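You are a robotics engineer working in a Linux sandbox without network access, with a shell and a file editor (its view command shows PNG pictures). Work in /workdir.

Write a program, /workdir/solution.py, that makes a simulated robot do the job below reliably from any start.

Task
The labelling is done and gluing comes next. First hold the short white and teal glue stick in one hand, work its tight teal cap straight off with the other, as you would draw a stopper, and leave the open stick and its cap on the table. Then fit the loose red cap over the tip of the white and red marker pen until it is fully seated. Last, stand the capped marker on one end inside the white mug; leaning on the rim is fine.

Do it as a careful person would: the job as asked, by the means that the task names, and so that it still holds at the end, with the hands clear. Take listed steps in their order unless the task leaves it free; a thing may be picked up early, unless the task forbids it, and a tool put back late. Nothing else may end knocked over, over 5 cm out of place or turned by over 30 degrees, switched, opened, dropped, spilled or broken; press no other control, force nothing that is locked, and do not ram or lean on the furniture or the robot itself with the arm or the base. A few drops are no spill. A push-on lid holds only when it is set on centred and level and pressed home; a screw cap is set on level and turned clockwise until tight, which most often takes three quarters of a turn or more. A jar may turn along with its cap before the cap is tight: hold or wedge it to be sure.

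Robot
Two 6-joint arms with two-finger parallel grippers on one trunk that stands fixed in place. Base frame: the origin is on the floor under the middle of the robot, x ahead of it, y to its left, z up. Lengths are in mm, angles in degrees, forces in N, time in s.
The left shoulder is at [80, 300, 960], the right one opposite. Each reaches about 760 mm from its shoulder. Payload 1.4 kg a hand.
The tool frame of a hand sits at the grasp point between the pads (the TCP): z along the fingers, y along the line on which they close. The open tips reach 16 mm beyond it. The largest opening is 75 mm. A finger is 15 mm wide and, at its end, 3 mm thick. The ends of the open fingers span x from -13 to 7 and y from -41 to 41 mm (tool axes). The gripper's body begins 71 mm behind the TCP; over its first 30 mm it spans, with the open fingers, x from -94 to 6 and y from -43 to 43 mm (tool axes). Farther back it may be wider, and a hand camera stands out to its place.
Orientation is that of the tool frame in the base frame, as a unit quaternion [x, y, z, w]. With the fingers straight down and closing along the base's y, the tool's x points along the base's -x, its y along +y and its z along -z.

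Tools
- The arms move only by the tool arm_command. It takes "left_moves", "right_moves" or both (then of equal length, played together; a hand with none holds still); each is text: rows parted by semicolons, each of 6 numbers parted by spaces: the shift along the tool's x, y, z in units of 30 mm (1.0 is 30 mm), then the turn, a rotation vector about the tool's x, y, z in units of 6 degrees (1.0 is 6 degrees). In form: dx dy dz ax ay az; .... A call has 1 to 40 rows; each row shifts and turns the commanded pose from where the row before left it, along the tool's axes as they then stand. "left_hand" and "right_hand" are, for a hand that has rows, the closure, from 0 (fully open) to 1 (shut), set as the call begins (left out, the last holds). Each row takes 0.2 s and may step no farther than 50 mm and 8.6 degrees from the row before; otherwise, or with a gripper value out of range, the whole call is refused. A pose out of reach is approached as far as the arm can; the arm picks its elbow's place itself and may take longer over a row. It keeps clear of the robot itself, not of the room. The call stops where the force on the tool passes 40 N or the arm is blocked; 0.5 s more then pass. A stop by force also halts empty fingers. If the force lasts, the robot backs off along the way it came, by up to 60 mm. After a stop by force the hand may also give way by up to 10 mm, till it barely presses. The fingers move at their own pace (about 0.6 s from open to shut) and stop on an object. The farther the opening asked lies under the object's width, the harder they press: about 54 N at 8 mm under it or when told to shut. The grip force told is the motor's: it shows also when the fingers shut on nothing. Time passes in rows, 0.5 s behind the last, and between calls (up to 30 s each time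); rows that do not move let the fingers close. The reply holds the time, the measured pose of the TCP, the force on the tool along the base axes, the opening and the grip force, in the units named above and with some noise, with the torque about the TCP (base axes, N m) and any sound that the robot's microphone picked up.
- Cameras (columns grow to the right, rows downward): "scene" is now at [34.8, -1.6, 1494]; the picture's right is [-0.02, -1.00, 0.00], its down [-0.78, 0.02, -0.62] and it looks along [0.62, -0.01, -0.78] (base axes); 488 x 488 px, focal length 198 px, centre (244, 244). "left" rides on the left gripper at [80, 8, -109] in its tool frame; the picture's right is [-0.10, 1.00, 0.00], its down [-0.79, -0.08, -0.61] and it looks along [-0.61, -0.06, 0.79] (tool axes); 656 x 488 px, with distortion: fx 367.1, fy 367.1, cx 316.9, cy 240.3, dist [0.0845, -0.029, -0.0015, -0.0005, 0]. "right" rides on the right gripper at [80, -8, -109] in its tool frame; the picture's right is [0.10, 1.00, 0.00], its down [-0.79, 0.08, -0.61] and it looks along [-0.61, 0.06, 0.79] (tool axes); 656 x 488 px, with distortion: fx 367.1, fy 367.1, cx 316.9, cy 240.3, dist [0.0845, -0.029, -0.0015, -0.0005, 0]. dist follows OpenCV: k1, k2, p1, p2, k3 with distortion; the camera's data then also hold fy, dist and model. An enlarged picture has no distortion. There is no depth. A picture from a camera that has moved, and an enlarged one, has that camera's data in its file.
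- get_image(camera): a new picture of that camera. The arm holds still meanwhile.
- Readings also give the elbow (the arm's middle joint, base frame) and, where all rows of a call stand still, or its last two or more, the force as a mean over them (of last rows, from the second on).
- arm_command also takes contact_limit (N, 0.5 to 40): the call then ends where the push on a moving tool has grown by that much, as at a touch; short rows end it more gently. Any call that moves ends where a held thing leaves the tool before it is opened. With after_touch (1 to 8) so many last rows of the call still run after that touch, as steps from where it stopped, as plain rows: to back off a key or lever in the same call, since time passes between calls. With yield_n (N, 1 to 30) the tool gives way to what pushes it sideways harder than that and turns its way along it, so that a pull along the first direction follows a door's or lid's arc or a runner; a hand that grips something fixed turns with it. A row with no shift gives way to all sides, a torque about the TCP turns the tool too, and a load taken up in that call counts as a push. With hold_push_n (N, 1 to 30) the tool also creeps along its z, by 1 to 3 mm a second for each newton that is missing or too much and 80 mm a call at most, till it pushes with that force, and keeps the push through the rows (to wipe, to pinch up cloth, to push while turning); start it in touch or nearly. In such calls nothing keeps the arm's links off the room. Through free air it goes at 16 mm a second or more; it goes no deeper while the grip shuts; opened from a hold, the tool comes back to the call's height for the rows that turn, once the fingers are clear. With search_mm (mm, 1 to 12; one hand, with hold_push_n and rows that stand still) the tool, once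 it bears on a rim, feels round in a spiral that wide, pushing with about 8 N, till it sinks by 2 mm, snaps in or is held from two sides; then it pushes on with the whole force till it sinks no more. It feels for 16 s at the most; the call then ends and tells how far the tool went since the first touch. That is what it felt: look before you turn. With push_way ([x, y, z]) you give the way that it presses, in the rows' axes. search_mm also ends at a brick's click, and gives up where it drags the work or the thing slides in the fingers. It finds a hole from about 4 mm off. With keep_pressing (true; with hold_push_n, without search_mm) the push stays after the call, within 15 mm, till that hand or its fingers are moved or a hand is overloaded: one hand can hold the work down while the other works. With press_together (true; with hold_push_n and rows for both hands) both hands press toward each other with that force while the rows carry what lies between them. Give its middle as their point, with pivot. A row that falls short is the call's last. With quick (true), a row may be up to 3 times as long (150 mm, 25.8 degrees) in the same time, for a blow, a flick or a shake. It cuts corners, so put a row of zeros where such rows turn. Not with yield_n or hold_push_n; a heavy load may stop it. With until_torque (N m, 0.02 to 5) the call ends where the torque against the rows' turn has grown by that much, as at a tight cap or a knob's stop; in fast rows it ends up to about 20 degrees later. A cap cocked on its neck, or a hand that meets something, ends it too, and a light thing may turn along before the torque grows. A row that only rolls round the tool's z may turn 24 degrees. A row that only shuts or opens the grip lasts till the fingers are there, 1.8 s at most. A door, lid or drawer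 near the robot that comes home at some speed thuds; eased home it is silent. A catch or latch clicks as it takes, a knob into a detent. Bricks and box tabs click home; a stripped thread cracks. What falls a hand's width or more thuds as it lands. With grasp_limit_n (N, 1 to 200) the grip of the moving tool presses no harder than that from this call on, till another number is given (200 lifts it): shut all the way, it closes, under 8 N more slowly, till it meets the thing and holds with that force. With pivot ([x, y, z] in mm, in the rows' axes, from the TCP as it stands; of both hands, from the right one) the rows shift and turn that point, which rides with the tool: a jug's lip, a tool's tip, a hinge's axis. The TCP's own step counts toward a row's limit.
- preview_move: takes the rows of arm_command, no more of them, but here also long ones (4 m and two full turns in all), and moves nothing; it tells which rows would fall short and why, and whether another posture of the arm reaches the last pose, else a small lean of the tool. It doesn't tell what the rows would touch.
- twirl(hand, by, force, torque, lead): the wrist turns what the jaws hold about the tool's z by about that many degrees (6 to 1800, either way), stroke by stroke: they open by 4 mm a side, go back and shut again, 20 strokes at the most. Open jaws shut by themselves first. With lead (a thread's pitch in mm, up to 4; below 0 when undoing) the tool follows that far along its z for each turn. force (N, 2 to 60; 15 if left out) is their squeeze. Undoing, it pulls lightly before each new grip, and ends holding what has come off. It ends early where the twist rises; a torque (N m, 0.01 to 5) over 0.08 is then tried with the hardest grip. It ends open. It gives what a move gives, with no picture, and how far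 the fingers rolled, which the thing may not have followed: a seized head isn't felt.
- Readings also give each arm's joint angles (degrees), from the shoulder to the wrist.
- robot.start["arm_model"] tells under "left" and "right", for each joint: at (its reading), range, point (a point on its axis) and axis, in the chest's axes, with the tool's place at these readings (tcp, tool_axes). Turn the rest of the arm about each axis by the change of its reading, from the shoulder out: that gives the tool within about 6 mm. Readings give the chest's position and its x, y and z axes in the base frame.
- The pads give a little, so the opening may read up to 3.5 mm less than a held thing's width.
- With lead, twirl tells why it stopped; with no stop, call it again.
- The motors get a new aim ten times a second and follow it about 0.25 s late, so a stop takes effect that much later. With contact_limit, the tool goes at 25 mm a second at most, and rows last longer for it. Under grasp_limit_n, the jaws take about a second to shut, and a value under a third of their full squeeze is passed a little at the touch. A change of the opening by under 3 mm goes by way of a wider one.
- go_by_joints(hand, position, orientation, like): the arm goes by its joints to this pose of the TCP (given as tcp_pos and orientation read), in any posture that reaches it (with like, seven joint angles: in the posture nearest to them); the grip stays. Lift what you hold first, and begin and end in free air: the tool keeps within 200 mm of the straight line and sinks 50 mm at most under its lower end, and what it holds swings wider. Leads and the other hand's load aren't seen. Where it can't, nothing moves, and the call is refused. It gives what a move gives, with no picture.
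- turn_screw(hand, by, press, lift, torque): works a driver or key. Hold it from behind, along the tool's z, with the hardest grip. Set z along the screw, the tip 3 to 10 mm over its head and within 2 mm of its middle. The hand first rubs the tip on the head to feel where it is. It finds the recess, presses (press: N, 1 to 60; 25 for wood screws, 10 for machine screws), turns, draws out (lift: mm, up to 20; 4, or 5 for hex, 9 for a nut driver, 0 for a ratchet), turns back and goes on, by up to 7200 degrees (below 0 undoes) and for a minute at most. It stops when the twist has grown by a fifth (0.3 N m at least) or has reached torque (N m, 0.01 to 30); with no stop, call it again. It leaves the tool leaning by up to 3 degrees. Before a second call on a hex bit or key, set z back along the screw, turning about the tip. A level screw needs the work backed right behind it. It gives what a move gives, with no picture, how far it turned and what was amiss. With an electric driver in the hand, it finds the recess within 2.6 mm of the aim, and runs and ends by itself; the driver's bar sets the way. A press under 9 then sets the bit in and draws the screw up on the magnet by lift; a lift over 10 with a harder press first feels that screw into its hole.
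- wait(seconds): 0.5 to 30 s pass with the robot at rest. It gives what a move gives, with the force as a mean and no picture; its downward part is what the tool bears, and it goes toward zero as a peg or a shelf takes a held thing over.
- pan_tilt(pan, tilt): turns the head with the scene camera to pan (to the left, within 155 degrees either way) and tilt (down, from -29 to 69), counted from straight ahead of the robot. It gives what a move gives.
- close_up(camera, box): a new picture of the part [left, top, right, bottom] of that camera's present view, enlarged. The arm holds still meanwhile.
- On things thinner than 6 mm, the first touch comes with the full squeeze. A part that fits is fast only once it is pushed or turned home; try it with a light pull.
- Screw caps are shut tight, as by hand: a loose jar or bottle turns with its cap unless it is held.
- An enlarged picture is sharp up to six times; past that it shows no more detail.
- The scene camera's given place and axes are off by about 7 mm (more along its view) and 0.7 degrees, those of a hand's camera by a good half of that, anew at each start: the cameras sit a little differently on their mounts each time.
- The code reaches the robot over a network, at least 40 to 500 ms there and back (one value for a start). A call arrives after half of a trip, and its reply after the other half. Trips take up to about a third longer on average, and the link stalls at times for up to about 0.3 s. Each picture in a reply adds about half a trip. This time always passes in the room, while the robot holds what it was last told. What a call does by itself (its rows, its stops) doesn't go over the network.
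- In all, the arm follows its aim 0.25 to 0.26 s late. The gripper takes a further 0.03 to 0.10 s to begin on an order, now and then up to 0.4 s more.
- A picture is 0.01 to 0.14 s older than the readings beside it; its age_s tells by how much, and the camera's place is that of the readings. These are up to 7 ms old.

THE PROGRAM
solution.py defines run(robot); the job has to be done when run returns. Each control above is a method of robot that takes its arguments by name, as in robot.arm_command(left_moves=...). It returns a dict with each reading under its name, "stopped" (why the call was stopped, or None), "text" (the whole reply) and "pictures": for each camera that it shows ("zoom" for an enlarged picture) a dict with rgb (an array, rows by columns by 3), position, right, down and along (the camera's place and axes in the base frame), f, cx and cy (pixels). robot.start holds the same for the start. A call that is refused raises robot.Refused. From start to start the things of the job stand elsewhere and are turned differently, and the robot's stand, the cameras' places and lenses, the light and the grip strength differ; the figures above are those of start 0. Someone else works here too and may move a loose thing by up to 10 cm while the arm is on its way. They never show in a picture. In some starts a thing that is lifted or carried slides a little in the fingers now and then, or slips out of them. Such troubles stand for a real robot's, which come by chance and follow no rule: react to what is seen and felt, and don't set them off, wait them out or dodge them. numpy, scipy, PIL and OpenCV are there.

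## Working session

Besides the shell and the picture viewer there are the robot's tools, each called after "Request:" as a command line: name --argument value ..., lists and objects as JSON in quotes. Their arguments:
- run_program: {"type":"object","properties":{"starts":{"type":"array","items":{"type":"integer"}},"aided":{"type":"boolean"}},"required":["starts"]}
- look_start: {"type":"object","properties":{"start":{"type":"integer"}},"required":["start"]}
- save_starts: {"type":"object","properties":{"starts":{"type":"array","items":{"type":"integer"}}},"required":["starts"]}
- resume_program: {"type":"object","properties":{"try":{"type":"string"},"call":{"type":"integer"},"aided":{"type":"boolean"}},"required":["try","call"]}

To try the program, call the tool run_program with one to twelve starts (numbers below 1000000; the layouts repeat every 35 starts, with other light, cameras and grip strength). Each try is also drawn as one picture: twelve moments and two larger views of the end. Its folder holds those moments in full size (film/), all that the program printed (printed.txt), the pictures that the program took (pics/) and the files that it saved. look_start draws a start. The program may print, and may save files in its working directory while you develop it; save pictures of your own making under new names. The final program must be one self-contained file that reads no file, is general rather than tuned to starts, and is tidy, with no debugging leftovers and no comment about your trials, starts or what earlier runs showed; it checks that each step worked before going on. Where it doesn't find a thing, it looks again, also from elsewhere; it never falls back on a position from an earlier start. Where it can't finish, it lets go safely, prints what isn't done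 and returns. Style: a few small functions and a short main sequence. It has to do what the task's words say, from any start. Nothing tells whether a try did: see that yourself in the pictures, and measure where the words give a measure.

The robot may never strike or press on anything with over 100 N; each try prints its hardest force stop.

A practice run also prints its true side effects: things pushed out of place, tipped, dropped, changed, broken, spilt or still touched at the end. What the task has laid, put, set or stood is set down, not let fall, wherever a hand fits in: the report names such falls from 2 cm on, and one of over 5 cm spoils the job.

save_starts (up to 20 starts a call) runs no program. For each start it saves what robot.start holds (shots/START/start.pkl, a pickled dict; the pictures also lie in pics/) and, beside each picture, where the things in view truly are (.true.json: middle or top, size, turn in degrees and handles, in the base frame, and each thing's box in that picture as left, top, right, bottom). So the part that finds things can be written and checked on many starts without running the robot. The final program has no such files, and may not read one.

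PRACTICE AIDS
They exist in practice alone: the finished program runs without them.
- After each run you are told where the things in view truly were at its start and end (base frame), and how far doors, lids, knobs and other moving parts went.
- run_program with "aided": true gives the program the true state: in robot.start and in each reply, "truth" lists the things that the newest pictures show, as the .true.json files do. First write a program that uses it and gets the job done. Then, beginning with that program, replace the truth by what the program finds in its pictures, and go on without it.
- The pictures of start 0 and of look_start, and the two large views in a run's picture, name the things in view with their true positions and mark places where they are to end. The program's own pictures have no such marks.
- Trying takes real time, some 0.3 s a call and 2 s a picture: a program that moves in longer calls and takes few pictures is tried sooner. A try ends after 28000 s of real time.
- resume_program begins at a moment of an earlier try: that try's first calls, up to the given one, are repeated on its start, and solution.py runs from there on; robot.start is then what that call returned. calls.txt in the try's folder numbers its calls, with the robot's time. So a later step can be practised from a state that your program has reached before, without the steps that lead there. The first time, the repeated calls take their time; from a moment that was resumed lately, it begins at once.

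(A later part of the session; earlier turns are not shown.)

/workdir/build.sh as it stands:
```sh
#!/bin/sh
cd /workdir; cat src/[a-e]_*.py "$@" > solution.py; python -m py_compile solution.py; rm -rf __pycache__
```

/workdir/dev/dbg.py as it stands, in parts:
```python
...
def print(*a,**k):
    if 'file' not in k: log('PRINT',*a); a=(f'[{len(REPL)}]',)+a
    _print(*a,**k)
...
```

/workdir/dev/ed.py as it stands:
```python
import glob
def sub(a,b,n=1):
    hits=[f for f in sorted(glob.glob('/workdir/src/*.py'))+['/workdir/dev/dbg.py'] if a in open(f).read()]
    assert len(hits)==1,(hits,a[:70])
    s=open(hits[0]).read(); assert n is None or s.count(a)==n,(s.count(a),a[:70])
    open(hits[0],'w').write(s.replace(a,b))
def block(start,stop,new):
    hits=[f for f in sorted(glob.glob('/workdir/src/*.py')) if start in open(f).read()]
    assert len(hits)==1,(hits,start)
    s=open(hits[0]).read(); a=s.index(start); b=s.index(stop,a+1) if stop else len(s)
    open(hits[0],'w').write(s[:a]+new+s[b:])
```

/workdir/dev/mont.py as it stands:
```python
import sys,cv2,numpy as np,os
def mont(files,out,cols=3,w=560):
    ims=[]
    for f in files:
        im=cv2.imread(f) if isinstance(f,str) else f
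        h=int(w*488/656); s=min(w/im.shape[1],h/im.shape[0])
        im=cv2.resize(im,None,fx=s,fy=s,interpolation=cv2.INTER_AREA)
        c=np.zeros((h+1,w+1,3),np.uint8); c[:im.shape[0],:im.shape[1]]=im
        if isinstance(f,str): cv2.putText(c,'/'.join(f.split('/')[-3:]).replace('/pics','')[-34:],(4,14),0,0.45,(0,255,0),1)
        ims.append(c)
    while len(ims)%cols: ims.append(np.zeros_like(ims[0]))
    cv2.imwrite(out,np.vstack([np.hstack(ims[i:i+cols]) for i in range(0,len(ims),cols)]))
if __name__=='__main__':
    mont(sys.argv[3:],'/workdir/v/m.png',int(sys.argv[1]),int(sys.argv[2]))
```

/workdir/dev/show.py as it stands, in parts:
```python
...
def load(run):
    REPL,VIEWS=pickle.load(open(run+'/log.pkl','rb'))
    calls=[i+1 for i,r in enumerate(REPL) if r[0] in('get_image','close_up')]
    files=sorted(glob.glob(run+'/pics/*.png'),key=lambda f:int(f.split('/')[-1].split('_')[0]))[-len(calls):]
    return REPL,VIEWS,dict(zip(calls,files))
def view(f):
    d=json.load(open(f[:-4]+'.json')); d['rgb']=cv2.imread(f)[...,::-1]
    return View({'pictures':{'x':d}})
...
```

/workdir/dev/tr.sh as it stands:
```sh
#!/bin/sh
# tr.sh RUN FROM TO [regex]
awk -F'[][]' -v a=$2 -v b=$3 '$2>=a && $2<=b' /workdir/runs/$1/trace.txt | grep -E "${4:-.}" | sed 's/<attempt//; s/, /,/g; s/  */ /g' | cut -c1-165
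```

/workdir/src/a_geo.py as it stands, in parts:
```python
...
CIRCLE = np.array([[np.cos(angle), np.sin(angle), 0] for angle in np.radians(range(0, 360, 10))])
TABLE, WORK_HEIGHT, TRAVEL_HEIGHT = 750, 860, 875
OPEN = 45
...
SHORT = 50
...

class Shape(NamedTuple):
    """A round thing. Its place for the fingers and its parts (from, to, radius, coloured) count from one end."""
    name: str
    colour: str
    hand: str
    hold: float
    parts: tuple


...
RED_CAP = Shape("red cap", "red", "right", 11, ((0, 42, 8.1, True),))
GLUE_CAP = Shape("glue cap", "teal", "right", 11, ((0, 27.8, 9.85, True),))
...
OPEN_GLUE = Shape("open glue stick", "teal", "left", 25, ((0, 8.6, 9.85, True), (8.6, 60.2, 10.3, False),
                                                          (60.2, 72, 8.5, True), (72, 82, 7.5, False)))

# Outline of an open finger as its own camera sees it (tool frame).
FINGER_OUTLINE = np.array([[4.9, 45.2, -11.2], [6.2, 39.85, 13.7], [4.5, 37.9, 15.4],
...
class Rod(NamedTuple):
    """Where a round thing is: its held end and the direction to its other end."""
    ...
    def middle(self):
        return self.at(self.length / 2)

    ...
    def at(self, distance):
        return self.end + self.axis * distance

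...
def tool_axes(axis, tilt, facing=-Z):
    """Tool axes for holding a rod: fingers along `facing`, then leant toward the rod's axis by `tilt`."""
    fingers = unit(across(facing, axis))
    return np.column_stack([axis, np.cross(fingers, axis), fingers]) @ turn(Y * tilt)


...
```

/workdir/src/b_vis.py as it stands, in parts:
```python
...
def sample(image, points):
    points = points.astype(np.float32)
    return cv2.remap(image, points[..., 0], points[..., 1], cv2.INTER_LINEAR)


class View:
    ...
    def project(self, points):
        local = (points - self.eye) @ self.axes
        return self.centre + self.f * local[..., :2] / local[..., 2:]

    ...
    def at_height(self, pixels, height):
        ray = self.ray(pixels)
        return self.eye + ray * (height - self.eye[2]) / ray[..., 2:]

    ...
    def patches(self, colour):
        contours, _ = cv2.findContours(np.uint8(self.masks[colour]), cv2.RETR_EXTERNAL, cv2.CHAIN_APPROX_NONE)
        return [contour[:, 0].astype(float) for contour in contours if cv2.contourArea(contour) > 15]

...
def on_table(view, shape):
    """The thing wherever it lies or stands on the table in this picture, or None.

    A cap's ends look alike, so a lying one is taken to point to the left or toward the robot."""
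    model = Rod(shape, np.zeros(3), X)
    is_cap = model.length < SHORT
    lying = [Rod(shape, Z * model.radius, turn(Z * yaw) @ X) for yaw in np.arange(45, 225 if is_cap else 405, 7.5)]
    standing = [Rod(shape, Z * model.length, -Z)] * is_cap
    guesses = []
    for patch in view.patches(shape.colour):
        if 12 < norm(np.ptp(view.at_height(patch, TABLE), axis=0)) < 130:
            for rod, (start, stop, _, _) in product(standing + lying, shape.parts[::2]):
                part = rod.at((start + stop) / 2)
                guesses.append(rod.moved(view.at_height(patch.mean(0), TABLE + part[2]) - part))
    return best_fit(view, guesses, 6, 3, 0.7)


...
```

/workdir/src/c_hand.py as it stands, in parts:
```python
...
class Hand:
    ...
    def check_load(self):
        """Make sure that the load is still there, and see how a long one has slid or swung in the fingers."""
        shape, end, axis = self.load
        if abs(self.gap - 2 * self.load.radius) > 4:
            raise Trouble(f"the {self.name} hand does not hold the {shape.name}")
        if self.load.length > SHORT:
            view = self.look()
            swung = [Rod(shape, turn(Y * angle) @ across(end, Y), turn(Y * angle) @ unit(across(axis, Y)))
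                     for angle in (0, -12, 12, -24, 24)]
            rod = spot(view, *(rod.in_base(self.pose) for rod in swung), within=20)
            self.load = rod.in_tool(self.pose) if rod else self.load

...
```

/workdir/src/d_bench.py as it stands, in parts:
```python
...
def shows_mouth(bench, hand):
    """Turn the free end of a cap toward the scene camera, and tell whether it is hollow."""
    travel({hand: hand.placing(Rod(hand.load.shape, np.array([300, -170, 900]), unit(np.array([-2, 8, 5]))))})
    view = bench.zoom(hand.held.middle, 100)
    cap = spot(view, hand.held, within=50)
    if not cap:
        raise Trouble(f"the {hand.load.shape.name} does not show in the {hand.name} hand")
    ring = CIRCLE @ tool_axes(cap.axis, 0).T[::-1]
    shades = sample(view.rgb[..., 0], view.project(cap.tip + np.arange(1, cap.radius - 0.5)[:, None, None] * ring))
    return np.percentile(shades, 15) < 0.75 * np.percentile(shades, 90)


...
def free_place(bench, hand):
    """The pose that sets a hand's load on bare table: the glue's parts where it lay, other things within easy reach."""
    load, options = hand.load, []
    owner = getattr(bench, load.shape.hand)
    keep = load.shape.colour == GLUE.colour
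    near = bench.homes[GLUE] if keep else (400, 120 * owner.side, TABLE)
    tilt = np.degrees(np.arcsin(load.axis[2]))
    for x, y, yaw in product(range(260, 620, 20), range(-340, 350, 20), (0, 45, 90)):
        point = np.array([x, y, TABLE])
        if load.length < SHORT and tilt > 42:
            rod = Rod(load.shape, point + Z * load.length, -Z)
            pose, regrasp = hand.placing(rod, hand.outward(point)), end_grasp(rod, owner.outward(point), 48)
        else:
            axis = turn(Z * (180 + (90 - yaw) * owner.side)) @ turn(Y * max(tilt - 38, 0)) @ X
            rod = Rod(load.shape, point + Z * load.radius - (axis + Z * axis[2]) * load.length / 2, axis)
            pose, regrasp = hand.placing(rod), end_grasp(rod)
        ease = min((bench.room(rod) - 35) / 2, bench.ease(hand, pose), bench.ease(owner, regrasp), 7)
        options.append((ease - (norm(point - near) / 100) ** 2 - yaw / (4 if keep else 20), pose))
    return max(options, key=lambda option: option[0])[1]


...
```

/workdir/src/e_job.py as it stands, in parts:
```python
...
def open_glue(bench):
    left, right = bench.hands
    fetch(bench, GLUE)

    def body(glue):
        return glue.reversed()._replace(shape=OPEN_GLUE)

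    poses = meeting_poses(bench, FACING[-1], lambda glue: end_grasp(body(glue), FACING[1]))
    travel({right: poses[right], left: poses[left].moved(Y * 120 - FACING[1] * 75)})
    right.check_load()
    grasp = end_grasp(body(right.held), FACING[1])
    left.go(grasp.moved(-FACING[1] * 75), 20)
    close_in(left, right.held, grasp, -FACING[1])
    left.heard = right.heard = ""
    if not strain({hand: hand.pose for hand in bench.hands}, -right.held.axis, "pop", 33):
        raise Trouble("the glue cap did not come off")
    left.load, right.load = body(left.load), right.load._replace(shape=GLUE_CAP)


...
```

```bash
cd /workdir && export PYTHONPATH=$PYTHONPATH:dev && dev/tr.sh 025_start1 14 18 'fit'; python dev/show.py runs/025_start1 -3
```

```text
[14] fit red cap share 0.32 REJECT end [361.31 -69.28 755.23] axis [0.153,0.988,0.013]
[15] fit red cap share 0.45 REJECT end [623.74 281.39 760.98] axis [-0.112,0.994,0.015]
[16] fit red cap share 0.45 REJECT end [ 332.86 -416.26 751.28] axis [-1.0,-0.004,0.003]
[17] fit red cap share 0.99 OK end [ 737.2 -199.83 756.46] axis [-0.012,1.0,-0.013]
[18] fit red cap share 0.67 REJECT end [ 736.9 -194.96 759.27] axis [-0.047,0.998,-0.046]
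```

View /workdir/v/m.png

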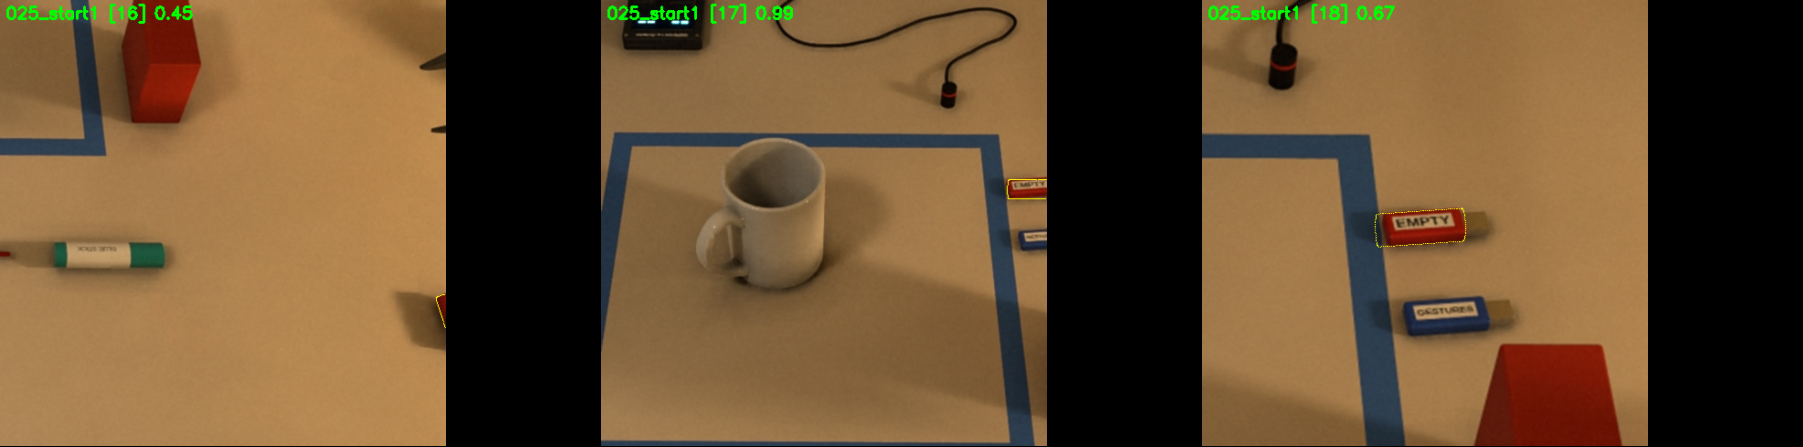

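```bash
cd /workdir && export PYTHONPATH=$PYTHONPATH:dev && cat > /tmp/q.py <<'E'
from show import *
import glob
good=[];usb=[]
for run in sorted(glob.glob('runs/02[1-5]_*')):
    REPL,VIEWS,F=load(run)
    for k,eye,axes,shape,end,axis,s in VIEWS:
        rod=Rod(Shape(*shape),end,axis)
        if REPL[k-1][0]!='close_up' or s<0.6 or rod.middle[2]>790: continue
        v=view(F[k]); 
        for p in v.patches(rod.shape.colour):
            w=v.at_height(p.mean(0),rod.middle[2])
            if norm(w-rod.at(np.clip((w-rod.end)@rod.axis,0,rod.length)))<15 and 12 < norm(np.ptp(v.at_height(p, TABLE), axis=0)) < 130:
                f=sample(v.masks[rod.shape.colour],np.linspace(p,p.mean(0),6)[2:]).mean()
                (usb if end[0]>720 else good).append((round(float(f),2),rod.shape.name,run[5:],k))
print(len(good),sorted(good)[:8]); print(sorted(usb)[::-1][:8])
E
python /tmp/q.py
```

```text
210 [(0.98, 'marker', '022_start29', 153), (0.98, 'marker', '022_start29', 167), (0.98, 'marker', '022_start29', 174), (0.98, 'marker', '022_start29', 181), (0.99, 'marker', '022_start29', 135), (0.99, 'marker', '022_start29', 160), (0.99, 'marker', '023_start29', 139), (0.99, 'red cap', '021_start24', 110)]
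[(0.98, 'red cap', '025_start1', 13), (0.9, 'red cap', '025_start1', 13), (0.56, 'red cap', '024_start7', 102), (0.42, 'red cap', '024_start7', 101), (0.38, 'red cap', '024_start7', 97), (0.35, 'red cap', '025_start1', 18), (0.14, 'red cap', '025_start1', 17)]
```

```bash
cd /workdir && export PYTHONPATH=$PYTHONPATH:dev && dev/tr.sh 025_start1 13 13 fit; cat > /tmp/e.py <<'E'
from ed import *
sub('''        if 12 < norm(np.ptp(view.at_height(patch, TABLE), axis=0)) < 130:
''','''        plain = sample(view.masks[shape.colour], np.linspace(patch, patch.mean(0), 6)[2:]).mean() > 0.8
        if plain and 12 < norm(np.ptp(view.at_height(patch, TABLE), axis=0)) < 130:
''')
E
python /tmp/e.py; python dev/resume.py '_wrap("shows_mouth",("marker pen cap",))
lay_down(bench,right)
rod=bench.find(RED_CAP); ease,_,grasp=easiest(bench,[right],rod,working_grasps); take(right,rod,grasp)
print("closed end?",round(ease),shows_mouth(bench,right))' 024_start1:76 024_start4:79 024_start10:78 && echo built
```

```text
[13] fit red cap share 0.68 REJECT end [722.43 264.3 760.11] axis [0.011,1.0,0.011]
built
```

Request:
resume_program --try "024_start4" --call 79 --aided true

```text
start 4: the program ran to its end; ended at 168 s after 46 calls; force stops 0; side effects: marker/cap is still touched; picture: runs/027_start4/film.png
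truly, at the start (base frame, mm): glue stick middle [480.0, -141.0, 760.0], turned 0.0 degrees; marker pen middle [481.0, 3.0, 758.0], turned 0.0 degrees; mug middle [720.0, 53.0, 797.0], turned -176.0 degrees; glue stick cap middle [480.0, -174.0, 760.0], turned 0.0 degrees; rechargeable cell middle [629.0, 310.0, 760.0], turned -90.0 degrees; rechargeable cell middle [663.0, 310.0, 760.0], turned 90.0 degrees; obstacle block middle [660.0, -202.0, 795.0], turned 0.0 degrees; cell tray middle [680.0, 310.0, 755.0], turned -90.0 degrees; rechargeable cell middle [697.0, 310.0, 760.0], turned -90.0 degrees; marker pen cap middle [560.0, -10.0, 771.0], turned -90.0 degrees; rechargeable cell middle [731.0, 310.0, 760.0], turned 90.0 degrees; left robot wheel middle [621.0, -594.0, 779.0], turned to -0.0 degrees (shut 0.0, open 360.0); scale middle [705.0, 515.0, 759.0], turned -90.0 degrees; wheeled robot middle [640.0, -647.0, 814.0], turned -140.0 degrees; blue usb stick middle [799.0, -186.0, 754.0], turned -174.0 degrees
truly, at the end (base frame, mm): glue stick middle [480.0, -141.0, 760.0], turned 0.0 degrees; marker pen middle [481.0, 3.0, 758.0], turned 0.0 degrees; mug middle [720.0, 53.0, 797.0], turned -176.0 degrees; marker pen cap middle [303.0, -152.0, 912.0], turned 11.0 degrees; glue stick cap middle [480.0, -174.0, 760.0], turned 0.0 degrees; rechargeable cell middle [629.0, 310.0, 760.0], turned -90.0 degrees; rechargeable cell middle [663.0, 310.0, 760.0], turned 90.0 degrees; cell tray middle [680.0, 310.0, 755.0], turned -90.0 degrees; rechargeable cell middle [697.0, 310.0, 760.0], turned -90.0 degrees; scale middle [705.0, 515.0, 759.0], turned -90.0 degrees; rechargeable cell middle [731.0, 310.0, 760.0], turned 90.0 degrees; obstacle block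 middle [660.0, -202.0, 795.0], turned 0.0 degrees
truly, parts that move: left robot wheel turns from 0 (shut) to 360 (open) degrees: -0 at the start, -0 to -0 on the way, -0 at the end
[46] closed end? 4 False
```

Request:
resume_program --try "024_start10" --call 78 --aided true

```text
start 10: the program ran to its end; ended at 199 s after 45 calls; force stops 0; side effects: marker/cap is still touched; picture: runs/028_start10/film.png
truly, at the start (base frame, mm): glue stick middle [480.0, -91.0, 760.0], turned 0.0 degrees; marker pen middle [481.0, 53.0, 758.0], turned 0.0 degrees; mug middle [694.0, 144.0, 797.0], turned 164.0 degrees; glue stick cap middle [480.0, -124.0, 760.0], turned 0.0 degrees; rechargeable cell middle [629.0, 360.0, 760.0], turned -90.0 degrees; rechargeable cell middle [663.0, 360.0, 760.0], turned 90.0 degrees; obstacle block middle [660.0, -152.0, 795.0], turned 0.0 degrees; cell tray middle [680.0, 360.0, 755.0], turned -90.0 degrees; marker pen cap middle [560.0, 40.0, 771.0], turned -90.0 degrees; rechargeable cell middle [697.0, 360.0, 760.0], turned -90.0 degrees; left robot wheel middle [621.0, -544.0, 779.0], turned to -0.0 degrees (shut 0.0, open 360.0); rechargeable cell middle [731.0, 360.0, 760.0], turned 90.0 degrees; wheeled robot middle [640.0, -597.0, 814.0], turned -140.0 degrees; scale middle [705.0, 565.0, 759.0], turned -90.0 degrees
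truly, at the end (base frame, mm): glue stick middle [480.0, -91.0, 760.0], turned 0.0 degrees; marker pen middle [481.0, 53.0, 758.0], turned 0.0 degrees; mug middle [694.0, 144.0, 797.0], turned 164.0 degrees; marker pen cap middle [286.0, -151.0, 899.0], turned -149.0 degrees; glue stick cap middle [480.0, -124.0, 760.0], turned 0.0 degrees; rechargeable cell middle [629.0, 360.0, 760.0], turned -90.0 degrees; rechargeable cell middle [663.0, 360.0, 760.0], turned 90.0 degrees; cell tray middle [680.0, 360.0, 755.0], turned -90.0 degrees; rechargeable cell middle [697.0, 360.0, 760.0], turned -90.0 degrees; wire offcut middle [721.0, 450.0, 751.0], turned -70.0 degrees; rechargeable cell middle [731.0, 360.0, 760.0], turned 90.0 degrees; scale middle [705.0, 565.0, 759.0], turned -90.0 degrees; obstacle block middle [660.0, -152.0, 795.0], turned 0.0 degrees; wire offcut middle [781.0, 456.0, 751.0], turned -20.0 degrees; cell tester bay spring contact middle [842.0, 364.0, 773.0], slid to -0.0 (shut 0.0, open 4.0); test button middle [851.0, 331.0, 768.0], slid to -0.0 (shut 0.0, open 2.0)
truly, parts that move: left robot wheel turns from 0 (shut) to 360 (open) degrees: -0 at the start, -0 to -0 on the way, -0 at the end; cell tester bay spring contact slides from 0 (shut) to 4 (open) mm: -0 at the start, -0 to -0 on the way, -0 at the end; test button slides from 0 (shut) to 2 (open) mm: -0 at the start, -0 to -0 on the way, -0 at the end
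[45] closed end? 4 False
```

```bash
cd /workdir && export PYTHONPATH=$PYTHONPATH:dev && cat > /tmp/q.py <<'E'
from show import *
import glob
for run in sorted(glob.glob('runs/02[478]_*')):
    REPL,VIEWS,F=load(run)
    for k,eye,axes,shape,end,axis,s in VIEWS:
        cap=Rod(Shape(*shape),end,axis)
        if REPL[k-1][0]!='close_up' or cap.middle[2]<860: continue
        v=view(F[k]); ring = CIRCLE @ tool_axes(cap.axis, 0).T[::-1]
        sh = sample(v.rgb[..., 0], v.project(cap.tip + np.arange(1, cap.radius - 0.5)[:, None, None] * ring))
        print(run,k,round(float(np.percentile(sh,15)/np.percentile(sh,90)),2),round(float(np.median(sh[:5])/np.median(sh[-1])),2))
E
python /tmp/q.py
```

```text
runs/024_start1 36 0.32 0.33
runs/024_start1 75 0.31 0.32
runs/024_start10 38 0.26 0.3
runs/024_start10 77 0.35 0.37
runs/024_start4 37 0.34 0.36
runs/024_start4 78 0.4 0.39
runs/024_start7 79 0.33 0.34
runs/027_start4 46 0.97 1.04
runs/028_start10 45 0.98 1.03
```

```bash
cd /workdir && export PYTHONPATH=$PYTHONPATH:dev && cat > /tmp/e.py <<'E'
from ed import *
sub('< 0.75 * np.percentile(shades, 90)','< 0.7 * np.percentile(shades, 90)')
block('TABLE, WORK_HEIGHT, TRAVEL_HEIGHT','class Shape','''TABLE = 750          # height of the table top
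WORK_HEIGHT = 860    # where the two hands work together
TRAVEL_HEIGHT = 875  # clear of all that stands on the table
OPEN = 45            # finger gap for going round a thing
SLANT = 7            # angle at which the red cap meets the marker's neck
SHOULDER, NECK, NIB = 98.4, 117, 17  # where the marker's barrel and neck end, and the length of its nib
MUG_RADIUS, MUG_HEIGHT, MUG_DEPTH = 40.2, 95, 87
# Where the fingers point while both hands hold the same thing, so that the hand cameras pass each other.
LEFT_FACING, RIGHT_FACING = np.array([0.82, 0, -0.57]), np.array([-0.21, 0, -0.98])


''')
sub('FACING[1]','LEFT_FACING',None); sub('FACING[-1]','RIGHT_FACING',None)
sub('''    model = Rod(shape, np.zeros(3), X)
    is_cap = model.length < SHORT
''','''    model, is_cap = Rod(shape, np.zeros(3), X), shape in CAPS
''')
sub('if self.load.length > SHORT:','if shape not in CAPS:')
sub('if load.length < SHORT and tilt > 42:','if load.shape in CAPS and tilt > 42:')
sub('''(72, 82, 7.5, False)))
''','''(72, 82, 7.5, False)))
CAPS = (RED_CAP, GLUE_CAP)
''')
E
python /tmp/e.py; grep -n SHORT src/*; ./build.sh dev/dbg.py; awk 'length>120' src/*.py
```

```text
            solid += [self.mug - Z * depth + CIRCLE * radius for depth, radius in ((0, 40), (20, 65), (50, 70), (80, 55))]
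```

Request:
run_program --starts '[100,101,102,103,104,105,106,107,108,109]'

```text
start 100: the program ran to its end; ended at 313 s after 250 calls; force stops 0; side effects: none; picture: runs/029_start100/film.png
truly, at the start (base frame, mm): glue stick middle [480.0, -141.0, 760.0], turned 0.0 degrees; marker pen middle [481.0, 3.0, 758.0], turned 0.0 degrees; mug middle [746.0, 49.0, 797.0], turned 38.0 degrees; glue stick cap middle [480.0, -174.0, 760.0], turned 0.0 degrees; rechargeable cell middle [629.0, 310.0, 760.0], turned -90.0 degrees; rechargeable cell middle [663.0, 310.0, 760.0], turned 90.0 degrees; obstacle block middle [660.0, -202.0, 795.0], turned 0.0 degrees; cell tray middle [680.0, 310.0, 755.0], turned -90.0 degrees; rechargeable cell middle [697.0, 310.0, 760.0], turned -90.0 degrees; marker pen cap middle [560.0, -10.0, 771.0], turned -90.0 degrees; rechargeable cell middle [731.0, 310.0, 760.0], turned 90.0 degrees; left robot wheel middle [621.0, -594.0, 779.0], turned to -0.0 degrees (shut 0.0, open 360.0); scale middle [705.0, 515.0, 759.0], turned -90.0 degrees; wheeled robot middle [640.0, -647.0, 814.0], turned -140.0 degrees; blue usb stick middle [799.0, -186.0, 754.0], turned -174.0 degrees
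truly, at the end (base frame, mm): glue stick middle [426.0, 78.0, 760.0], turned -4.0 degrees; marker pen middle [713.0, 37.0, 827.0], turned -94.0 degrees; mug middle [745.0, 48.0, 797.0], turned 37.0 degrees; rechargeable cell middle [629.0, 310.0, 760.0], turned -90.0 degrees; rechargeable cell middle [663.0, 310.0, 760.0], turned 90.0 degrees; cell tray middle [680.0, 310.0, 755.0], turned -90.0 degrees; glue stick cap middle [482.0, -142.0, 760.0], turned -2.0 degrees; rechargeable cell middle [697.0, 310.0, 760.0], turned -90.0 degrees; left robot wheel middle [621.0, -594.0, 779.0], turned to -0.0 degrees (shut 0.0, open 360.0); obstacle block middle [660.0, -202.0, 795.0], turned 0.0 degrees; scale middle [705.0, 515.0, 759.0], turned -90.0 degrees; rechargeable cell middle [731.0, 310.0, 760.0], turned 90.0 degrees; wheeled robot middle [640.0, -647.0, 814.0], turned -140.0 degrees
truly, parts that move: left robot wheel turns from 0 (shut) to 360 (open) degrees: -0 at the start, -0 to -0 on the way, -0 at the end; scale tare button slides from 0 (shut) to 2 (open) mm: -0 at the start, -0 to -0 on the way, -0 at the end; test button slides from 0 (shut) to 2 (open) mm: -0 at the start, -0 to -0 on the way, -0 at the end; cell tester bay spring contact slides from 0 (shut) to 4 (open) mm: -0 at the start, -0 to -0 on the way, -0 at the end
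[250] Done.

start 101: the program ran to its end; ended at 408 s after 295 calls; force stops 0; side effects: none; picture: runs/029_start101/film.png
truly, at the start (base frame, mm): glue stick middle [430.0, 9.0, 760.0], turned 0.0 degrees; marker pen middle [431.0, 153.0, 758.0], turned 0.0 degrees; mug middle [776.0, 184.0, 797.0], turned 6.0 degrees; left robot wheel middle [571.0, -444.0, 779.0], turned to -0.0 degrees (shut 0.0, open 360.0); wheeled robot middle [590.0, -497.0, 814.0], turned -140.0 degrees; glue stick cap middle [430.0, -24.0, 760.0], turned 0.0 degrees; obstacle block middle [610.0, -52.0, 795.0], turned 0.0 degrees; marker pen cap middle [510.0, 140.0, 771.0], turned -90.0 degrees
truly, at the end (base frame, mm): glue stick middle [358.0, 82.0, 760.0], turned 0.0 degrees; marker pen middle [742.0, 179.0, 825.0], turned -109.0 degrees; mug middle [776.0, 183.0, 797.0], turned 5.0 degrees; left robot wheel middle [571.0, -444.0, 779.0], turned to -0.0 degrees (shut 0.0, open 360.0); wheeled robot middle [590.0, -497.0, 814.0], turned -140.0 degrees; rechargeable cell middle [579.0, 460.0, 760.0], turned -90.0 degrees; rechargeable cell middle [613.0, 460.0, 760.0], turned 90.0 degrees; cell tray middle [630.0, 460.0, 755.0], turned -90.0 degrees; rechargeable cell middle [647.0, 460.0, 760.0], turned -90.0 degrees; rechargeable cell middle [681.0, 460.0, 760.0], turned 90.0 degrees; glue stick cap middle [484.0, -40.0, 760.0], turned 1.0 degrees; scale middle [655.0, 665.0, 759.0], turned -90.0 degrees; obstacle block middle [610.0, -52.0, 795.0], turned 0.0 degrees; marker pen cap middle [766.0, 174.0, 779.0], turned 158.0 degrees; cell tester middle [818.0, 445.0, 764.0], turned -84.0 degrees; trackpad middle [844.0, -496.0, 762.0],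 slid to -0.0 (shut 0.0, open 1.0)
truly, parts that move: left robot wheel turns from 0 (shut) to 360 (open) degrees: -0 at the start, -0 to -0 on the way, -0 at the end; scale tare button slides from 0 (shut) to 2 (open) mm: -0 at the start, -0 to -0 on the way, -0 at the end; cell tester bay spring contact slides from 0 (shut) to 4 (open) mm: -0 at the start, -0 to -0 on the way, -0 at the end; test button slides from 0 (shut) to 2 (open) mm: -0 at the start, -0 to -0 on the way, -0 at the end; servo arm turns from -95 (shut) to 95 (open) degrees: 0 at the start, 0 to 0 on the way, 0 at the end; servo tester switch slides from 0 (shut) to 9 (open) mm: 0 at the start, 0 to 0 on the way, 0 at the end; trackpad slides from 0 (shut) to 1 (open) mm: -0 at the start, -0 to -0 on the way, -0 at the end
[295] Done.

start 102: the program ran to its end; ended at 386 s after 273 calls; force stops 0; side effects: none; picture: runs/029_start102/film.png
truly, at the start (base frame, mm): glue stick middle [380.0, -41.0, 760.0], turned 0.0 degrees; marker pen middle [381.0, 103.0, 758.0], turned 0.0 degrees; mug middle [614.0, 92.0, 797.0], turned -89.0 degrees; left robot wheel middle [521.0, -494.0, 779.0], turned to -0.0 degrees (shut 0.0, open 360.0); glue stick cap middle [380.0, -74.0, 760.0], turned 0.0 degrees; obstacle block middle [560.0, -102.0, 795.0], turned 0.0 degrees; wheeled robot middle [540.0, -547.0, 814.0], turned -140.0 degrees; marker pen cap middle [460.0, 90.0, 771.0], turned -90.0 degrees; blue usb stick middle [699.0, -86.0, 754.0], turned -174.0 degrees; red usb stick middle [759.0, -81.0, 754.0], turned -174.0 degrees
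truly, at the end (base frame, mm): glue stick middle [300.0, 95.0, 761.0], turned -4.0 degrees; marker pen middle [629.0, 105.0, 830.0], turned -101.0 degrees; mug middle [614.0, 92.0, 797.0], turned -89.0 degrees; rechargeable cell middle [529.0, 410.0, 760.0], turned -90.0 degrees; left robot wheel middle [521.0, -494.0, 779.0], turned to -0.0 degrees (shut 0.0, open 360.0); rechargeable cell middle [563.0, 410.0, 760.0], turned 90.0 degrees; wheeled robot middle [540.0, -547.0, 814.0], turned -140.0 degrees; cell tray middle [580.0, 410.0, 755.0], turned -90.0 degrees; rechargeable cell middle [597.0, 410.0, 760.0], turned -90.0 degrees; rechargeable cell middle [631.0, 410.0, 760.0], turned 90.0 degrees; scale middle [605.0, 615.0, 759.0], turned -90.0 degrees; obstacle block middle [560.0, -102.0, 795.0], turned 0.0 degrees; glue stick cap middle [379.0, -77.0, 761.0], turned 2.0 degrees; cell tester middle [768.0, 395.0, 764.0], turned -84.0 degrees; marker pen cap middle [629.0, 105.0, 778.0], turned 164.0 degrees; cross screwdriver middle [815.0, 525.0, 765.0], turned -10.0 degrees
truly, parts that move: left robot wheel turns from 0 (shut) to 360 (open) degrees: -0 at the start, -0 to -0 on the way, -0 at the end; test button slides from 0 (shut) to 2 (open) mm: -0 at the start, -0 to -0 on the way, -0 at the end; scale tare button slides from 0 (shut) to 2 (open) mm: -0 at the start, -0 to -0 on the way, -0 at the end; cell tester bay spring contact slides from 0 (shut) to 4 (open) mm: -0 at the start, -0 to -0 on the way, -0 at the end; trackpad slides from 0 (shut) to 1 (open) mm: -0 at the start, -0 to -0 on the way, -0 at the end; right charger bay spring contact slides from 0 (shut) to 4 (open) mm: -0 at the start, -0 to -0 on the way, -0 at the end
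[273] Done.

start 103: the program ran to its end; ended at 505 s after 337 calls; force stops 0; side effects: none; picture: runs/029_start103/film.png
truly, at the start (base frame, mm): glue stick middle [430.0, -41.0, 760.0], turned 0.0 degrees; marker pen middle [431.0, 103.0, 758.0], turned 0.0 degrees; mug middle [704.0, 52.0, 797.0], turned 87.0 degrees; glue stick cap middle [430.0, -74.0, 760.0], turned 0.0 degrees; marker pen cap middle [510.0, 90.0, 771.0], turned -90.0 degrees; left robot wheel middle [571.0, -494.0, 779.0], turned to -0.0 degrees (shut 0.0, open 360.0); cell tray middle [630.0, 410.0, 755.0], turned -90.0 degrees; obstacle block middle [610.0, -102.0, 795.0], turned 0.0 degrees; wheeled robot middle [590.0, -547.0, 814.0], turned -140.0 degrees; scale middle [655.0, 615.0, 759.0], turned -90.0 degrees; blue usb stick middle [749.0, -86.0, 754.0], turned -174.0 degrees
truly, at the end (base frame, mm): glue stick middle [360.0, 77.0, 760.0], turned -1.0 degrees; marker pen middle [725.0, 28.0, 830.0], turned 98.0 degrees; mug middle [704.0, 52.0, 797.0], turned 86.0 degrees; rechargeable cell middle [579.0, 410.0, 760.0], turned -90.0 degrees; left robot wheel middle [571.0, -494.0, 779.0], turned to -0.0 degrees (shut 0.0, open 360.0); rechargeable cell middle [613.0, 410.0, 760.0], turned 90.0 degrees; wheeled robot middle [590.0, -547.0, 814.0], turned -140.0 degrees; cell tray middle [630.0, 410.0, 755.0], turned -90.0 degrees; rechargeable cell middle [647.0, 410.0, 760.0], turned -90.0 degrees; rechargeable cell middle [681.0, 410.0, 760.0], turned 90.0 degrees; obstacle block middle [610.0, -102.0, 795.0], turned 0.0 degrees; scale middle [655.0, 615.0, 759.0], turned -90.0 degrees; glue stick cap middle [419.0, -61.0, 761.0], turned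 0.0 degrees; cell tester middle [818.0, 395.0, 764.0], turned -84.0 degrees
truly, parts that move: left robot wheel turns from 0 (shut) to 360 (open) degrees: -0 at the start, -0 to -0 on the way, -0 at the end; test button slides from 0 (shut) to 2 (open) mm: -0 at the start, -0 to -0 on the way, -0 at the end; scale tare button slides from 0 (shut) to 2 (open) mm: -0 at the start, -0 to -0 on the way, -0 at the end; cell tester bay spring contact slides from 0 (shut) to 4 (open) mm: -0 at the start, -0 to -0 on the way, -0 at the end; run button slides from 0 (shut) to 0 (open) mm: -0 at the start, -0 to -0 on the way, -0 at the end; right charger bay spring contact slides from 0 (shut) to 4 (open) mm: -0 at the start, -0 to -0 on the way, -0 at the end; left charger bay spring contact slides from 0 (shut) to 4 (open) mm: -0 at the start, -0 to -0 on the way, -0 at the end
[149] Trouble: the marker is not where it was
[337] Done.

start 104: the program ran to its end; ended at 403 s after 305 calls; force stops 0; side effects: none; picture: runs/029_start104/film.png
truly, at the start (base frame, mm): glue stick middle [430.0, -91.0, 760.0], turned 0.0 degrees; marker pen middle [431.0, 53.0, 758.0], turned 0.0 degrees; mug middle [747.0, 60.0, 797.0], turned 84.0 degrees; glue stick cap middle [430.0, -124.0, 760.0], turned 0.0 degrees; rechargeable cell middle [579.0, 360.0, 760.0], turned -90.0 degrees; rechargeable cell middle [613.0, 360.0, 760.0], turned 90.0 degrees; obstacle block middle [610.0, -152.0, 795.0], turned 0.0 degrees; cell tray middle [630.0, 360.0, 755.0], turned -90.0 degrees; rechargeable cell middle [647.0, 360.0, 760.0], turned -90.0 degrees; scale tare button middle [569.0, 510.0, 769.0], slid to -0.0 (shut 0.0, open 2.0); marker pen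 cap middle [510.0, 40.0, 771.0], turned -90.0 degrees; rechargeable cell middle [681.0, 360.0, 760.0], turned 90.0 degrees; left robot wheel middle [571.0, -544.0, 779.0], turned to -0.0 degrees (shut 0.0, open 360.0); wheeled robot middle [590.0, -597.0, 814.0], turned -140.0 degrees; scale middle [655.0, 565.0, 759.0], turned -90.0 degrees; blue usb stick middle [749.0, -136.0, 754.0], turned -174.0 degrees
truly, at the end (base frame, mm): glue stick middle [369.0, 65.0, 760.0], turned 1.0 degrees; marker pen middle [739.0, 52.0, 824.0], turned -113.0 degrees; mug middle [751.0, 59.0, 797.0], turned 84.0 degrees; rechargeable cell middle [579.0, 360.0, 760.0], turned -90.0 degrees; rechargeable cell middle [613.0, 360.0, 760.0], turned 90.0 degrees; left robot wheel middle [571.0, -544.0, 779.0], turned to -0.0 degrees (shut 0.0, open 360.0); cell tray middle [630.0, 360.0, 755.0], turned -90.0 degrees; rechargeable cell middle [647.0, 360.0, 760.0], turned -90.0 degrees; wheeled robot middle [590.0, -597.0, 814.0], turned -140.0 degrees; rechargeable cell middle [681.0, 360.0, 760.0], turned 90.0 degrees; obstacle block middle [610.0, -152.0, 795.0], turned 0.0 degrees; scale middle [655.0, 565.0, 759.0], turned -90.0 degrees; glue stick cap middle [445.0, -82.0, 760.0], turned -2.0 degrees; cell tester middle [818.0, 345.0, 764.0], turned -84.0 degrees; blue usb stick middle [749.0, -136.0, 754.0], turned -174.0 degrees
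truly, parts that move: scale tare button slides from 0 (shut) to 2 (open) mm: -0 at the start, -0 to -0 on the way, -0 at the end; left robot wheel turns from 0 (shut) to 360 (open) degrees: -0 at the start, -0 to -0 on the way, -0 at the end; cell tester bay spring contact slides from 0 (shut) to 4 (open) mm: -0 at the start, -0 to -0 on the way, -0 at the end; test button slides from 0 (shut) to 2 (open) mm: -0 at the start, -0 to -0 on the way, -0 at the end; left charger bay spring contact slides from 0 (shut) to 4 (open) mm: -0 at the start, -0 to -0 on the way, -0 at the end
[305] Done.

start 105: the program ran to its end; ended at 431 s after 354 calls; force stops 0; side effects: none; picture: runs/029_start105/film.png
truly, at the start (base frame, mm): glue stick middle [430.0, -141.0, 760.0], turned 0.0 degrees; marker pen middle [431.0, 3.0, 758.0], turned 0.0 degrees; mug middle [667.0, -6.0, 797.0], turned -126.0 degrees; glue stick cap middle [430.0, -174.0, 760.0], turned 0.0 degrees; rechargeable cell middle [579.0, 310.0, 760.0], turned -90.0 degrees; obstacle block middle [610.0, -202.0, 795.0], turned 0.0 degrees; rechargeable cell middle [613.0, 310.0, 760.0], turned 90.0 degrees; cell tray middle [630.0, 310.0, 755.0], turned -90.0 degrees; rechargeable cell middle [647.0, 310.0, 760.0], turned -90.0 degrees; rechargeable cell middle [681.0, 310.0, 760.0], turned 90.0 degrees; wire offcut middle [671.0, 400.0, 751.0], turned -70.0 degrees; marker pen cap middle [510.0, -10.0, 771.0], turned -90.0 degrees; scale middle [655.0, 515.0, 759.0], turned -90.0 degrees; left robot wheel middle [571.0, -594.0, 779.0], turned to -0.0 degrees (shut 0.0, open 360.0); wire offcut middle [731.0, 406.0, 751.0], turned -20.0 degrees; blue usb stick middle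 [749.0, -186.0, 754.0], turned -174.0 degrees
truly, at the end (base frame, mm): glue stick middle [383.0, 60.0, 760.0], turned 0.0 degrees; marker pen middle [668.0, 21.0, 824.0], turned -82.0 degrees; mug middle [667.0, -5.0, 797.0], turned -125.0 degrees; rechargeable cell middle [579.0, 310.0, 760.0], turned -90.0 degrees; rechargeable cell middle [613.0, 310.0, 760.0], turned 90.0 degrees; cell tray middle [630.0, 310.0, 755.0], turned -90.0 degrees; rechargeable cell middle [647.0, 310.0, 760.0], turned -90.0 degrees; obstacle block middle [610.0, -202.0, 795.0], turned 0.0 degrees; glue stick cap middle [444.0, -140.0, 760.0], turned 0.0 degrees; scale middle [655.0, 515.0, 759.0], turned -90.0 degrees; rechargeable cell middle [681.0, 310.0, 760.0], turned 90.0 degrees; wheeled robot middle [590.0, -647.0, 814.0], turned -140.0 degrees; blue usb stick middle [749.0, -186.0, 754.0], turned -174.0 degrees; cell tester middle [818.0, 295.0, 764.0], turned -84.0 degrees; cross screwdriver middle [865.0, 425.0, 765.0], turned -10.0 degrees
truly, parts that move: left robot wheel turns from 0 (shut) to 360 (open) degrees: -0 at the start, -0 to -0 on the way, -0 at the end; scale tare button slides from 0 (shut) to 2 (open) mm: -0 at the start, -0 to -0 on the way, -0 at the end; test button slides from 0 (shut) to 2 (open) mm: -0 at the start, -0 to -0 on the way, -0 at the end; cell tester bay spring contact slides from 0 (shut) to 4 (open) mm: -0 at the start, -0 to -0 on the way, -0 at the end; right charger bay spring contact slides from 0 (shut) to 4 (open) mm: -0 at the start, -0 to -0 on the way, -0 at the end
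[354] Done.

start 106: the program ran to its end; ended at 366 s after 286 calls; force stops 0; side effects: none; picture: runs/029_start106/film.png
truly, at the start (base frame, mm): glue stick middle [380.0, -141.0, 760.0], turned 0.0 degrees; marker pen middle [381.0, 3.0, 758.0], turned 0.0 degrees; mug middle [669.0, 55.0, 797.0], turned 133.0 degrees; glue stick cap middle [380.0, -174.0, 760.0], turned 0.0 degrees; rechargeable cell middle [529.0, 310.0, 760.0], turned -90.0 degrees; rechargeable cell middle [563.0, 310.0, 760.0], turned 90.0 degrees; obstacle block middle [560.0, -202.0, 795.0], turned 0.0 degrees; cell tray middle [580.0, 310.0, 755.0], turned -90.0 degrees; scale tare button middle [519.0, 460.0, 769.0], slid to -0.0 (shut 0.0, open 2.0); rechargeable cell middle [597.0, 310.0, 760.0], turned -90.0 degrees; rechargeable cell middle [631.0, 310.0, 760.0], turned 90.0 degrees; wire offcut middle [621.0, 400.0, 751.0], turned -70.0 degrees; marker pen cap middle [460.0, -10.0, 771.0], turned -90.0 degrees; scale middle [605.0, 515.0, 759.0], turned -90.0 degrees; wire offcut middle [681.0, 406.0, 751.0], turned -20.0 degrees; blue usb stick middle [699.0, -186.0, 754.0], turned -174.0 degrees
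truly, at the end (base frame, mm): glue stick middle [322.0, 79.0, 760.0], turned 2.0 degrees; marker pen middle [692.0, 37.0, 830.0], turned -139.0 degrees; mug middle [669.0, 56.0, 797.0], turned 134.0 degrees; rechargeable cell middle [529.0, 310.0, 760.0], turned -90.0 degrees; rechargeable cell middle [563.0, 310.0, 760.0], turned 90.0 degrees; cell tray middle [580.0, 310.0, 755.0], turned -90.0 degrees; rechargeable cell middle [597.0, 310.0, 760.0], turned -90.0 degrees; obstacle block middle [560.0, -202.0, 795.0], turned 0.0 degrees; rechargeable cell middle [631.0, 310.0, 760.0], turned 90.0 degrees; scale middle [605.0, 515.0, 759.0], turned -90.0 degrees; glue stick cap middle [385.0, -136.0, 760.0], turned 3.0 degrees; wheeled robot middle [540.0, -647.0, 814.0], turned -140.0 degrees; blue usb stick middle [699.0, -186.0, 754.0], turned -174.0 degrees; cell tester middle [768.0, 295.0, 764.0], turned -84.0 degrees; cross screwdriver middle [815.0, 425.0, 765.0], turned -10.0 degrees; red usb stick middle [759.0, -181.0, 754.0], turned -174.0 degrees
truly, parts that move: scale tare button slides from 0 (shut) to 2 (open) mm: -0 at the start, -0 to -0 on the way, -0 at the end; left robot wheel turns from 0 (shut) to 360 (open) degrees: -0 at the start, -0 to -0 on the way, -0 at the end; cell tester bay spring contact slides from 0 (shut) to 4 (open) mm: -0 at the start, -0 to -0 on the way, -0 at the end; test button slides from 0 (shut) to 2 (open) mm: -0 at the start, -0 to -0 on the way, -0 at the end
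[286] Done.

start 107: the program ran to its end; ended at 481 s after 303 calls; force stops 0; side effects: none; picture: runs/029_start107/film.png
truly, at the start (base frame, mm): glue stick middle [430.0, -41.0, 760.0], turned 0.0 degrees; marker pen middle [431.0, 103.0, 758.0], turned 0.0 degrees; mug middle [705.0, 103.0, 797.0], turned 21.0 degrees; rechargeable cell middle [579.0, 410.0, 760.0], turned -90.0 degrees; glue stick cap middle [430.0, -74.0, 760.0], turned 0.0 degrees; marker pen cap middle [510.0, 90.0, 771.0], turned -90.0 degrees; rechargeable cell middle [613.0, 410.0, 760.0], turned 90.0 degrees; left robot wheel middle [571.0, -494.0, 779.0], turned to -0.0 degrees (shut 0.0, open 360.0); cell tray middle [630.0, 410.0, 755.0], turned -90.0 degrees; rechargeable cell middle [647.0, 410.0, 760.0], turned -90.0 degrees; obstacle block middle [610.0, -102.0, 795.0], turned 0.0 degrees; wheeled robot middle [590.0, -547.0, 814.0], turned -140.0 degrees; rechargeable cell middle [681.0, 410.0, 760.0], turned 90.0 degrees; scale tare button middle [569.0, 560.0, 769.0], slid to -0.0 (shut 0.0, open 2.0); scale middle [655.0, 615.0, 759.0], turned -90.0 degrees; blue usb stick middle [749.0, -86.0, 754.0], turned -174.0 degrees
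truly, at the end (base frame, mm): glue stick middle [369.0, 80.0, 761.0], turned 4.0 degrees; marker pen middle [704.0, 96.0, 830.0], turned -97.0 degrees; mug middle [705.0, 104.0, 797.0], turned 21.0 degrees; rechargeable cell middle [579.0, 410.0, 760.0], turned -90.0 degrees; left robot wheel middle [571.0, -494.0, 779.0], turned to -0.0 degrees (shut 0.0, open 360.0); rechargeable cell middle [613.0, 410.0, 760.0], turned 90.0 degrees; wheeled robot middle [590.0, -547.0, 814.0], turned -140.0 degrees; cell tray middle [630.0, 410.0, 755.0], turned -90.0 degrees; rechargeable cell middle [647.0, 410.0, 760.0], turned -90.0 degrees; rechargeable cell middle [681.0, 410.0, 760.0], turned 90.0 degrees; obstacle block middle [610.0, -102.0, 795.0], turned 0.0 degrees; scale middle [655.0, 615.0, 759.0], turned -90.0 degrees; glue stick cap middle [424.0, -63.0, 761.0], turned -1.0 degrees; cell tester middle [818.0, 395.0, 764.0], turned -84.0 degrees; marker pen cap middle [704.0, 96.0, 778.0], turned 167.0 degrees
truly, parts that move: left robot wheel turns from 0 (shut) to 360 (open) degrees: -0 at the start, -0 to -0 on the way, -0 at the end; scale tare button slides from 0 (shut) to 2 (open) mm: -0 at the start, -0 to -0 on the way, -0 at the end; cell tester bay spring contact slides from 0 (shut) to 4 (open) mm: -0 at the start, -0 to -0 on the way, -0 at the end; test button slides from 0 (shut) to 2 (open) mm: -0 at the start, -0 to -0 on the way, -0 at the end; right charger bay spring contact slides from 0 (shut) to 4 (open) mm: -0 at the start, -0 to -0 on the way, -0 at the end; left charger bay spring contact slides from 0 (shut) to 4 (open) mm: -0 at the start, -0 to -0 on the way, -0 at the end
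[148] Trouble: the marker is not where it was
[303] Done.

start 108: the program ran to its end; ended at 387 s after 282 calls; force stops 0; side effects: none; picture: runs/029_start108/film.png
truly, at the start (base frame, mm): glue stick middle [480.0, -91.0, 760.0], turned 0.0 degrees; marker pen middle [481.0, 53.0, 758.0], turned 0.0 degrees; mug middle [741.0, 123.0, 797.0], turned -150.0 degrees; glue stick cap middle [480.0, -124.0, 760.0], turned 0.0 degrees; rechargeable cell middle [629.0, 360.0, 760.0], turned -90.0 degrees; rechargeable cell middle [663.0, 360.0, 760.0], turned 90.0 degrees; obstacle block middle [660.0, -152.0, 795.0], turned 0.0 degrees; cell tray middle [680.0, 360.0, 755.0], turned -90.0 degrees; marker pen cap middle [560.0, 40.0, 771.0], turned -90.0 degrees; rechargeable cell middle [697.0, 360.0, 760.0], turned -90.0 degrees; left robot wheel middle [621.0, -544.0, 779.0], turned to -0.0 degrees (shut 0.0, open 360.0); rechargeable cell middle [731.0, 360.0, 760.0], turned 90.0 degrees; wheeled robot middle [640.0, -597.0, 814.0], turned -140.0 degrees; scale middle [705.0, 565.0, 759.0], turned -90.0 degrees
truly, at the end (base frame, mm): glue stick middle [409.0, 58.0, 761.0], turned -179.0 degrees; marker pen middle [739.0, 139.0, 826.0], turned -85.0 degrees; mug middle [741.0, 124.0, 797.0], turned -145.0 degrees; rechargeable cell middle [629.0, 360.0, 760.0], turned -90.0 degrees; left robot wheel middle [621.0, -544.0, 779.0], turned to -0.0 degrees (shut 0.0, open 360.0); rechargeable cell middle [663.0, 360.0, 760.0], turned 90.0 degrees; cell tray middle [680.0, 360.0, 755.0], turned -90.0 degrees; rechargeable cell middle [697.0, 360.0, 760.0], turned -90.0 degrees; wheeled robot middle [640.0, -597.0, 814.0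], turned -140.0 degrees; glue stick cap middle [480.0, -97.0, 760.0], turned 1.0 degrees; rechargeable cell middle [731.0, 360.0, 760.0], turned 90.0 degrees; obstacle block middle [660.0, -152.0, 795.0], turned 0.0 degrees; scale middle [705.0, 565.0, 759.0], turned -90.0 degrees; marker pen cap middle [761.0, 132.0, 779.0], turned 167.0 degrees
truly, parts that move: left robot wheel turns from 0 (shut) to 360 (open) degrees: -0 at the start, -0 to -0 on the way, -0 at the end; scale tare button slides from 0 (shut) to 2 (open) mm: -0 at the start, -0 to -0 on the way, -0 at the end; test button slides from 0 (shut) to 2 (open) mm: -0 at the start, -0 to -0 on the way, -0 at the end; cell tester bay spring contact slides from 0 (shut) to 4 (open) mm: -0 at the start, -0 to -0 on the way, -0 at the end; right charger bay spring contact slides from 0 (shut) to 4 (open) mm: -0 at the start, -0 to -0 on the way, -0 at the end
[282] Done.

start 109: the program ran to its end; ended at 312 s after 259 calls; force stops 0; side effects: none; picture: runs/029_start109/film.png
truly, at the start (base frame, mm): glue stick middle [480.0, -141.0, 760.0], turned 0.0 degrees; marker pen middle [481.0, 3.0, 758.0], turned 0.0 degrees; mug middle [720.0, 53.0, 797.0], turned -176.0 degrees; glue stick cap middle [480.0, -174.0, 760.0], turned 0.0 degrees; rechargeable cell middle [629.0, 310.0, 760.0], turned -90.0 degrees; rechargeable cell middle [663.0, 310.0, 760.0], turned 90.0 degrees; obstacle block middle [660.0, -202.0, 795.0], turned 0.0 degrees; cell tray middle [680.0, 310.0, 755.0], turned -90.0 degrees; rechargeable cell middle [697.0, 310.0, 760.0], turned -90.0 degrees; marker pen cap middle [560.0, -10.0, 771.0], turned -90.0 degrees; rechargeable cell middle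 [731.0, 310.0, 760.0], turned 90.0 degrees; left robot wheel middle [621.0, -594.0, 779.0], turned to -0.0 degrees (shut 0.0, open 360.0); scale middle [705.0, 515.0, 759.0], turned -90.0 degrees; wheeled robot middle [640.0, -647.0, 814.0], turned -140.0 degrees; blue usb stick middle [799.0, -186.0, 754.0], turned -174.0 degrees
truly, at the end (base frame, mm): glue stick middle [427.0, 61.0, 760.0], turned 0.0 degrees; marker pen middle [723.0, 59.0, 826.0], turned -126.0 degrees; mug middle [720.0, 53.0, 797.0], turned -176.0 degrees; rechargeable cell middle [629.0, 310.0, 760.0], turned -90.0 degrees; glue stick cap middle [490.0, -162.0, 760.0], turned -4.0 degrees; rechargeable cell middle [663.0, 310.0, 760.0], turned 90.0 degrees; cell tray middle [680.0, 310.0, 755.0], turned -90.0 degrees; obstacle block middle [660.0, -202.0, 795.0], turned 0.0 degrees; rechargeable cell middle [697.0, 310.0, 760.0], turned -90.0 degrees; scale middle [705.0, 515.0, 759.0], turned -90.0 degrees; rechargeable cell middle [731.0, 310.0, 760.0], turned 90.0 degrees; wheeled robot middle [640.0, -647.0, 814.0], turned -140.0 degrees; blue usb stick middle [799.0, -186.0, 754.0], turned -174.0 degrees
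truly, parts that move: left robot wheel turns from 0 (shut) to 360 (open) degrees: -0 at the start, -0 to -0 on the way, -0 at the end; scale tare button slides from 0 (shut) to 2 (open) mm: -0 at the start, -0 to -0 on the way, -0 at the end; test button slides from 0 (shut) to 2 (open) mm: -0 at the start, -0 to -0 on the way, -0 at the end
[259] Done.
```

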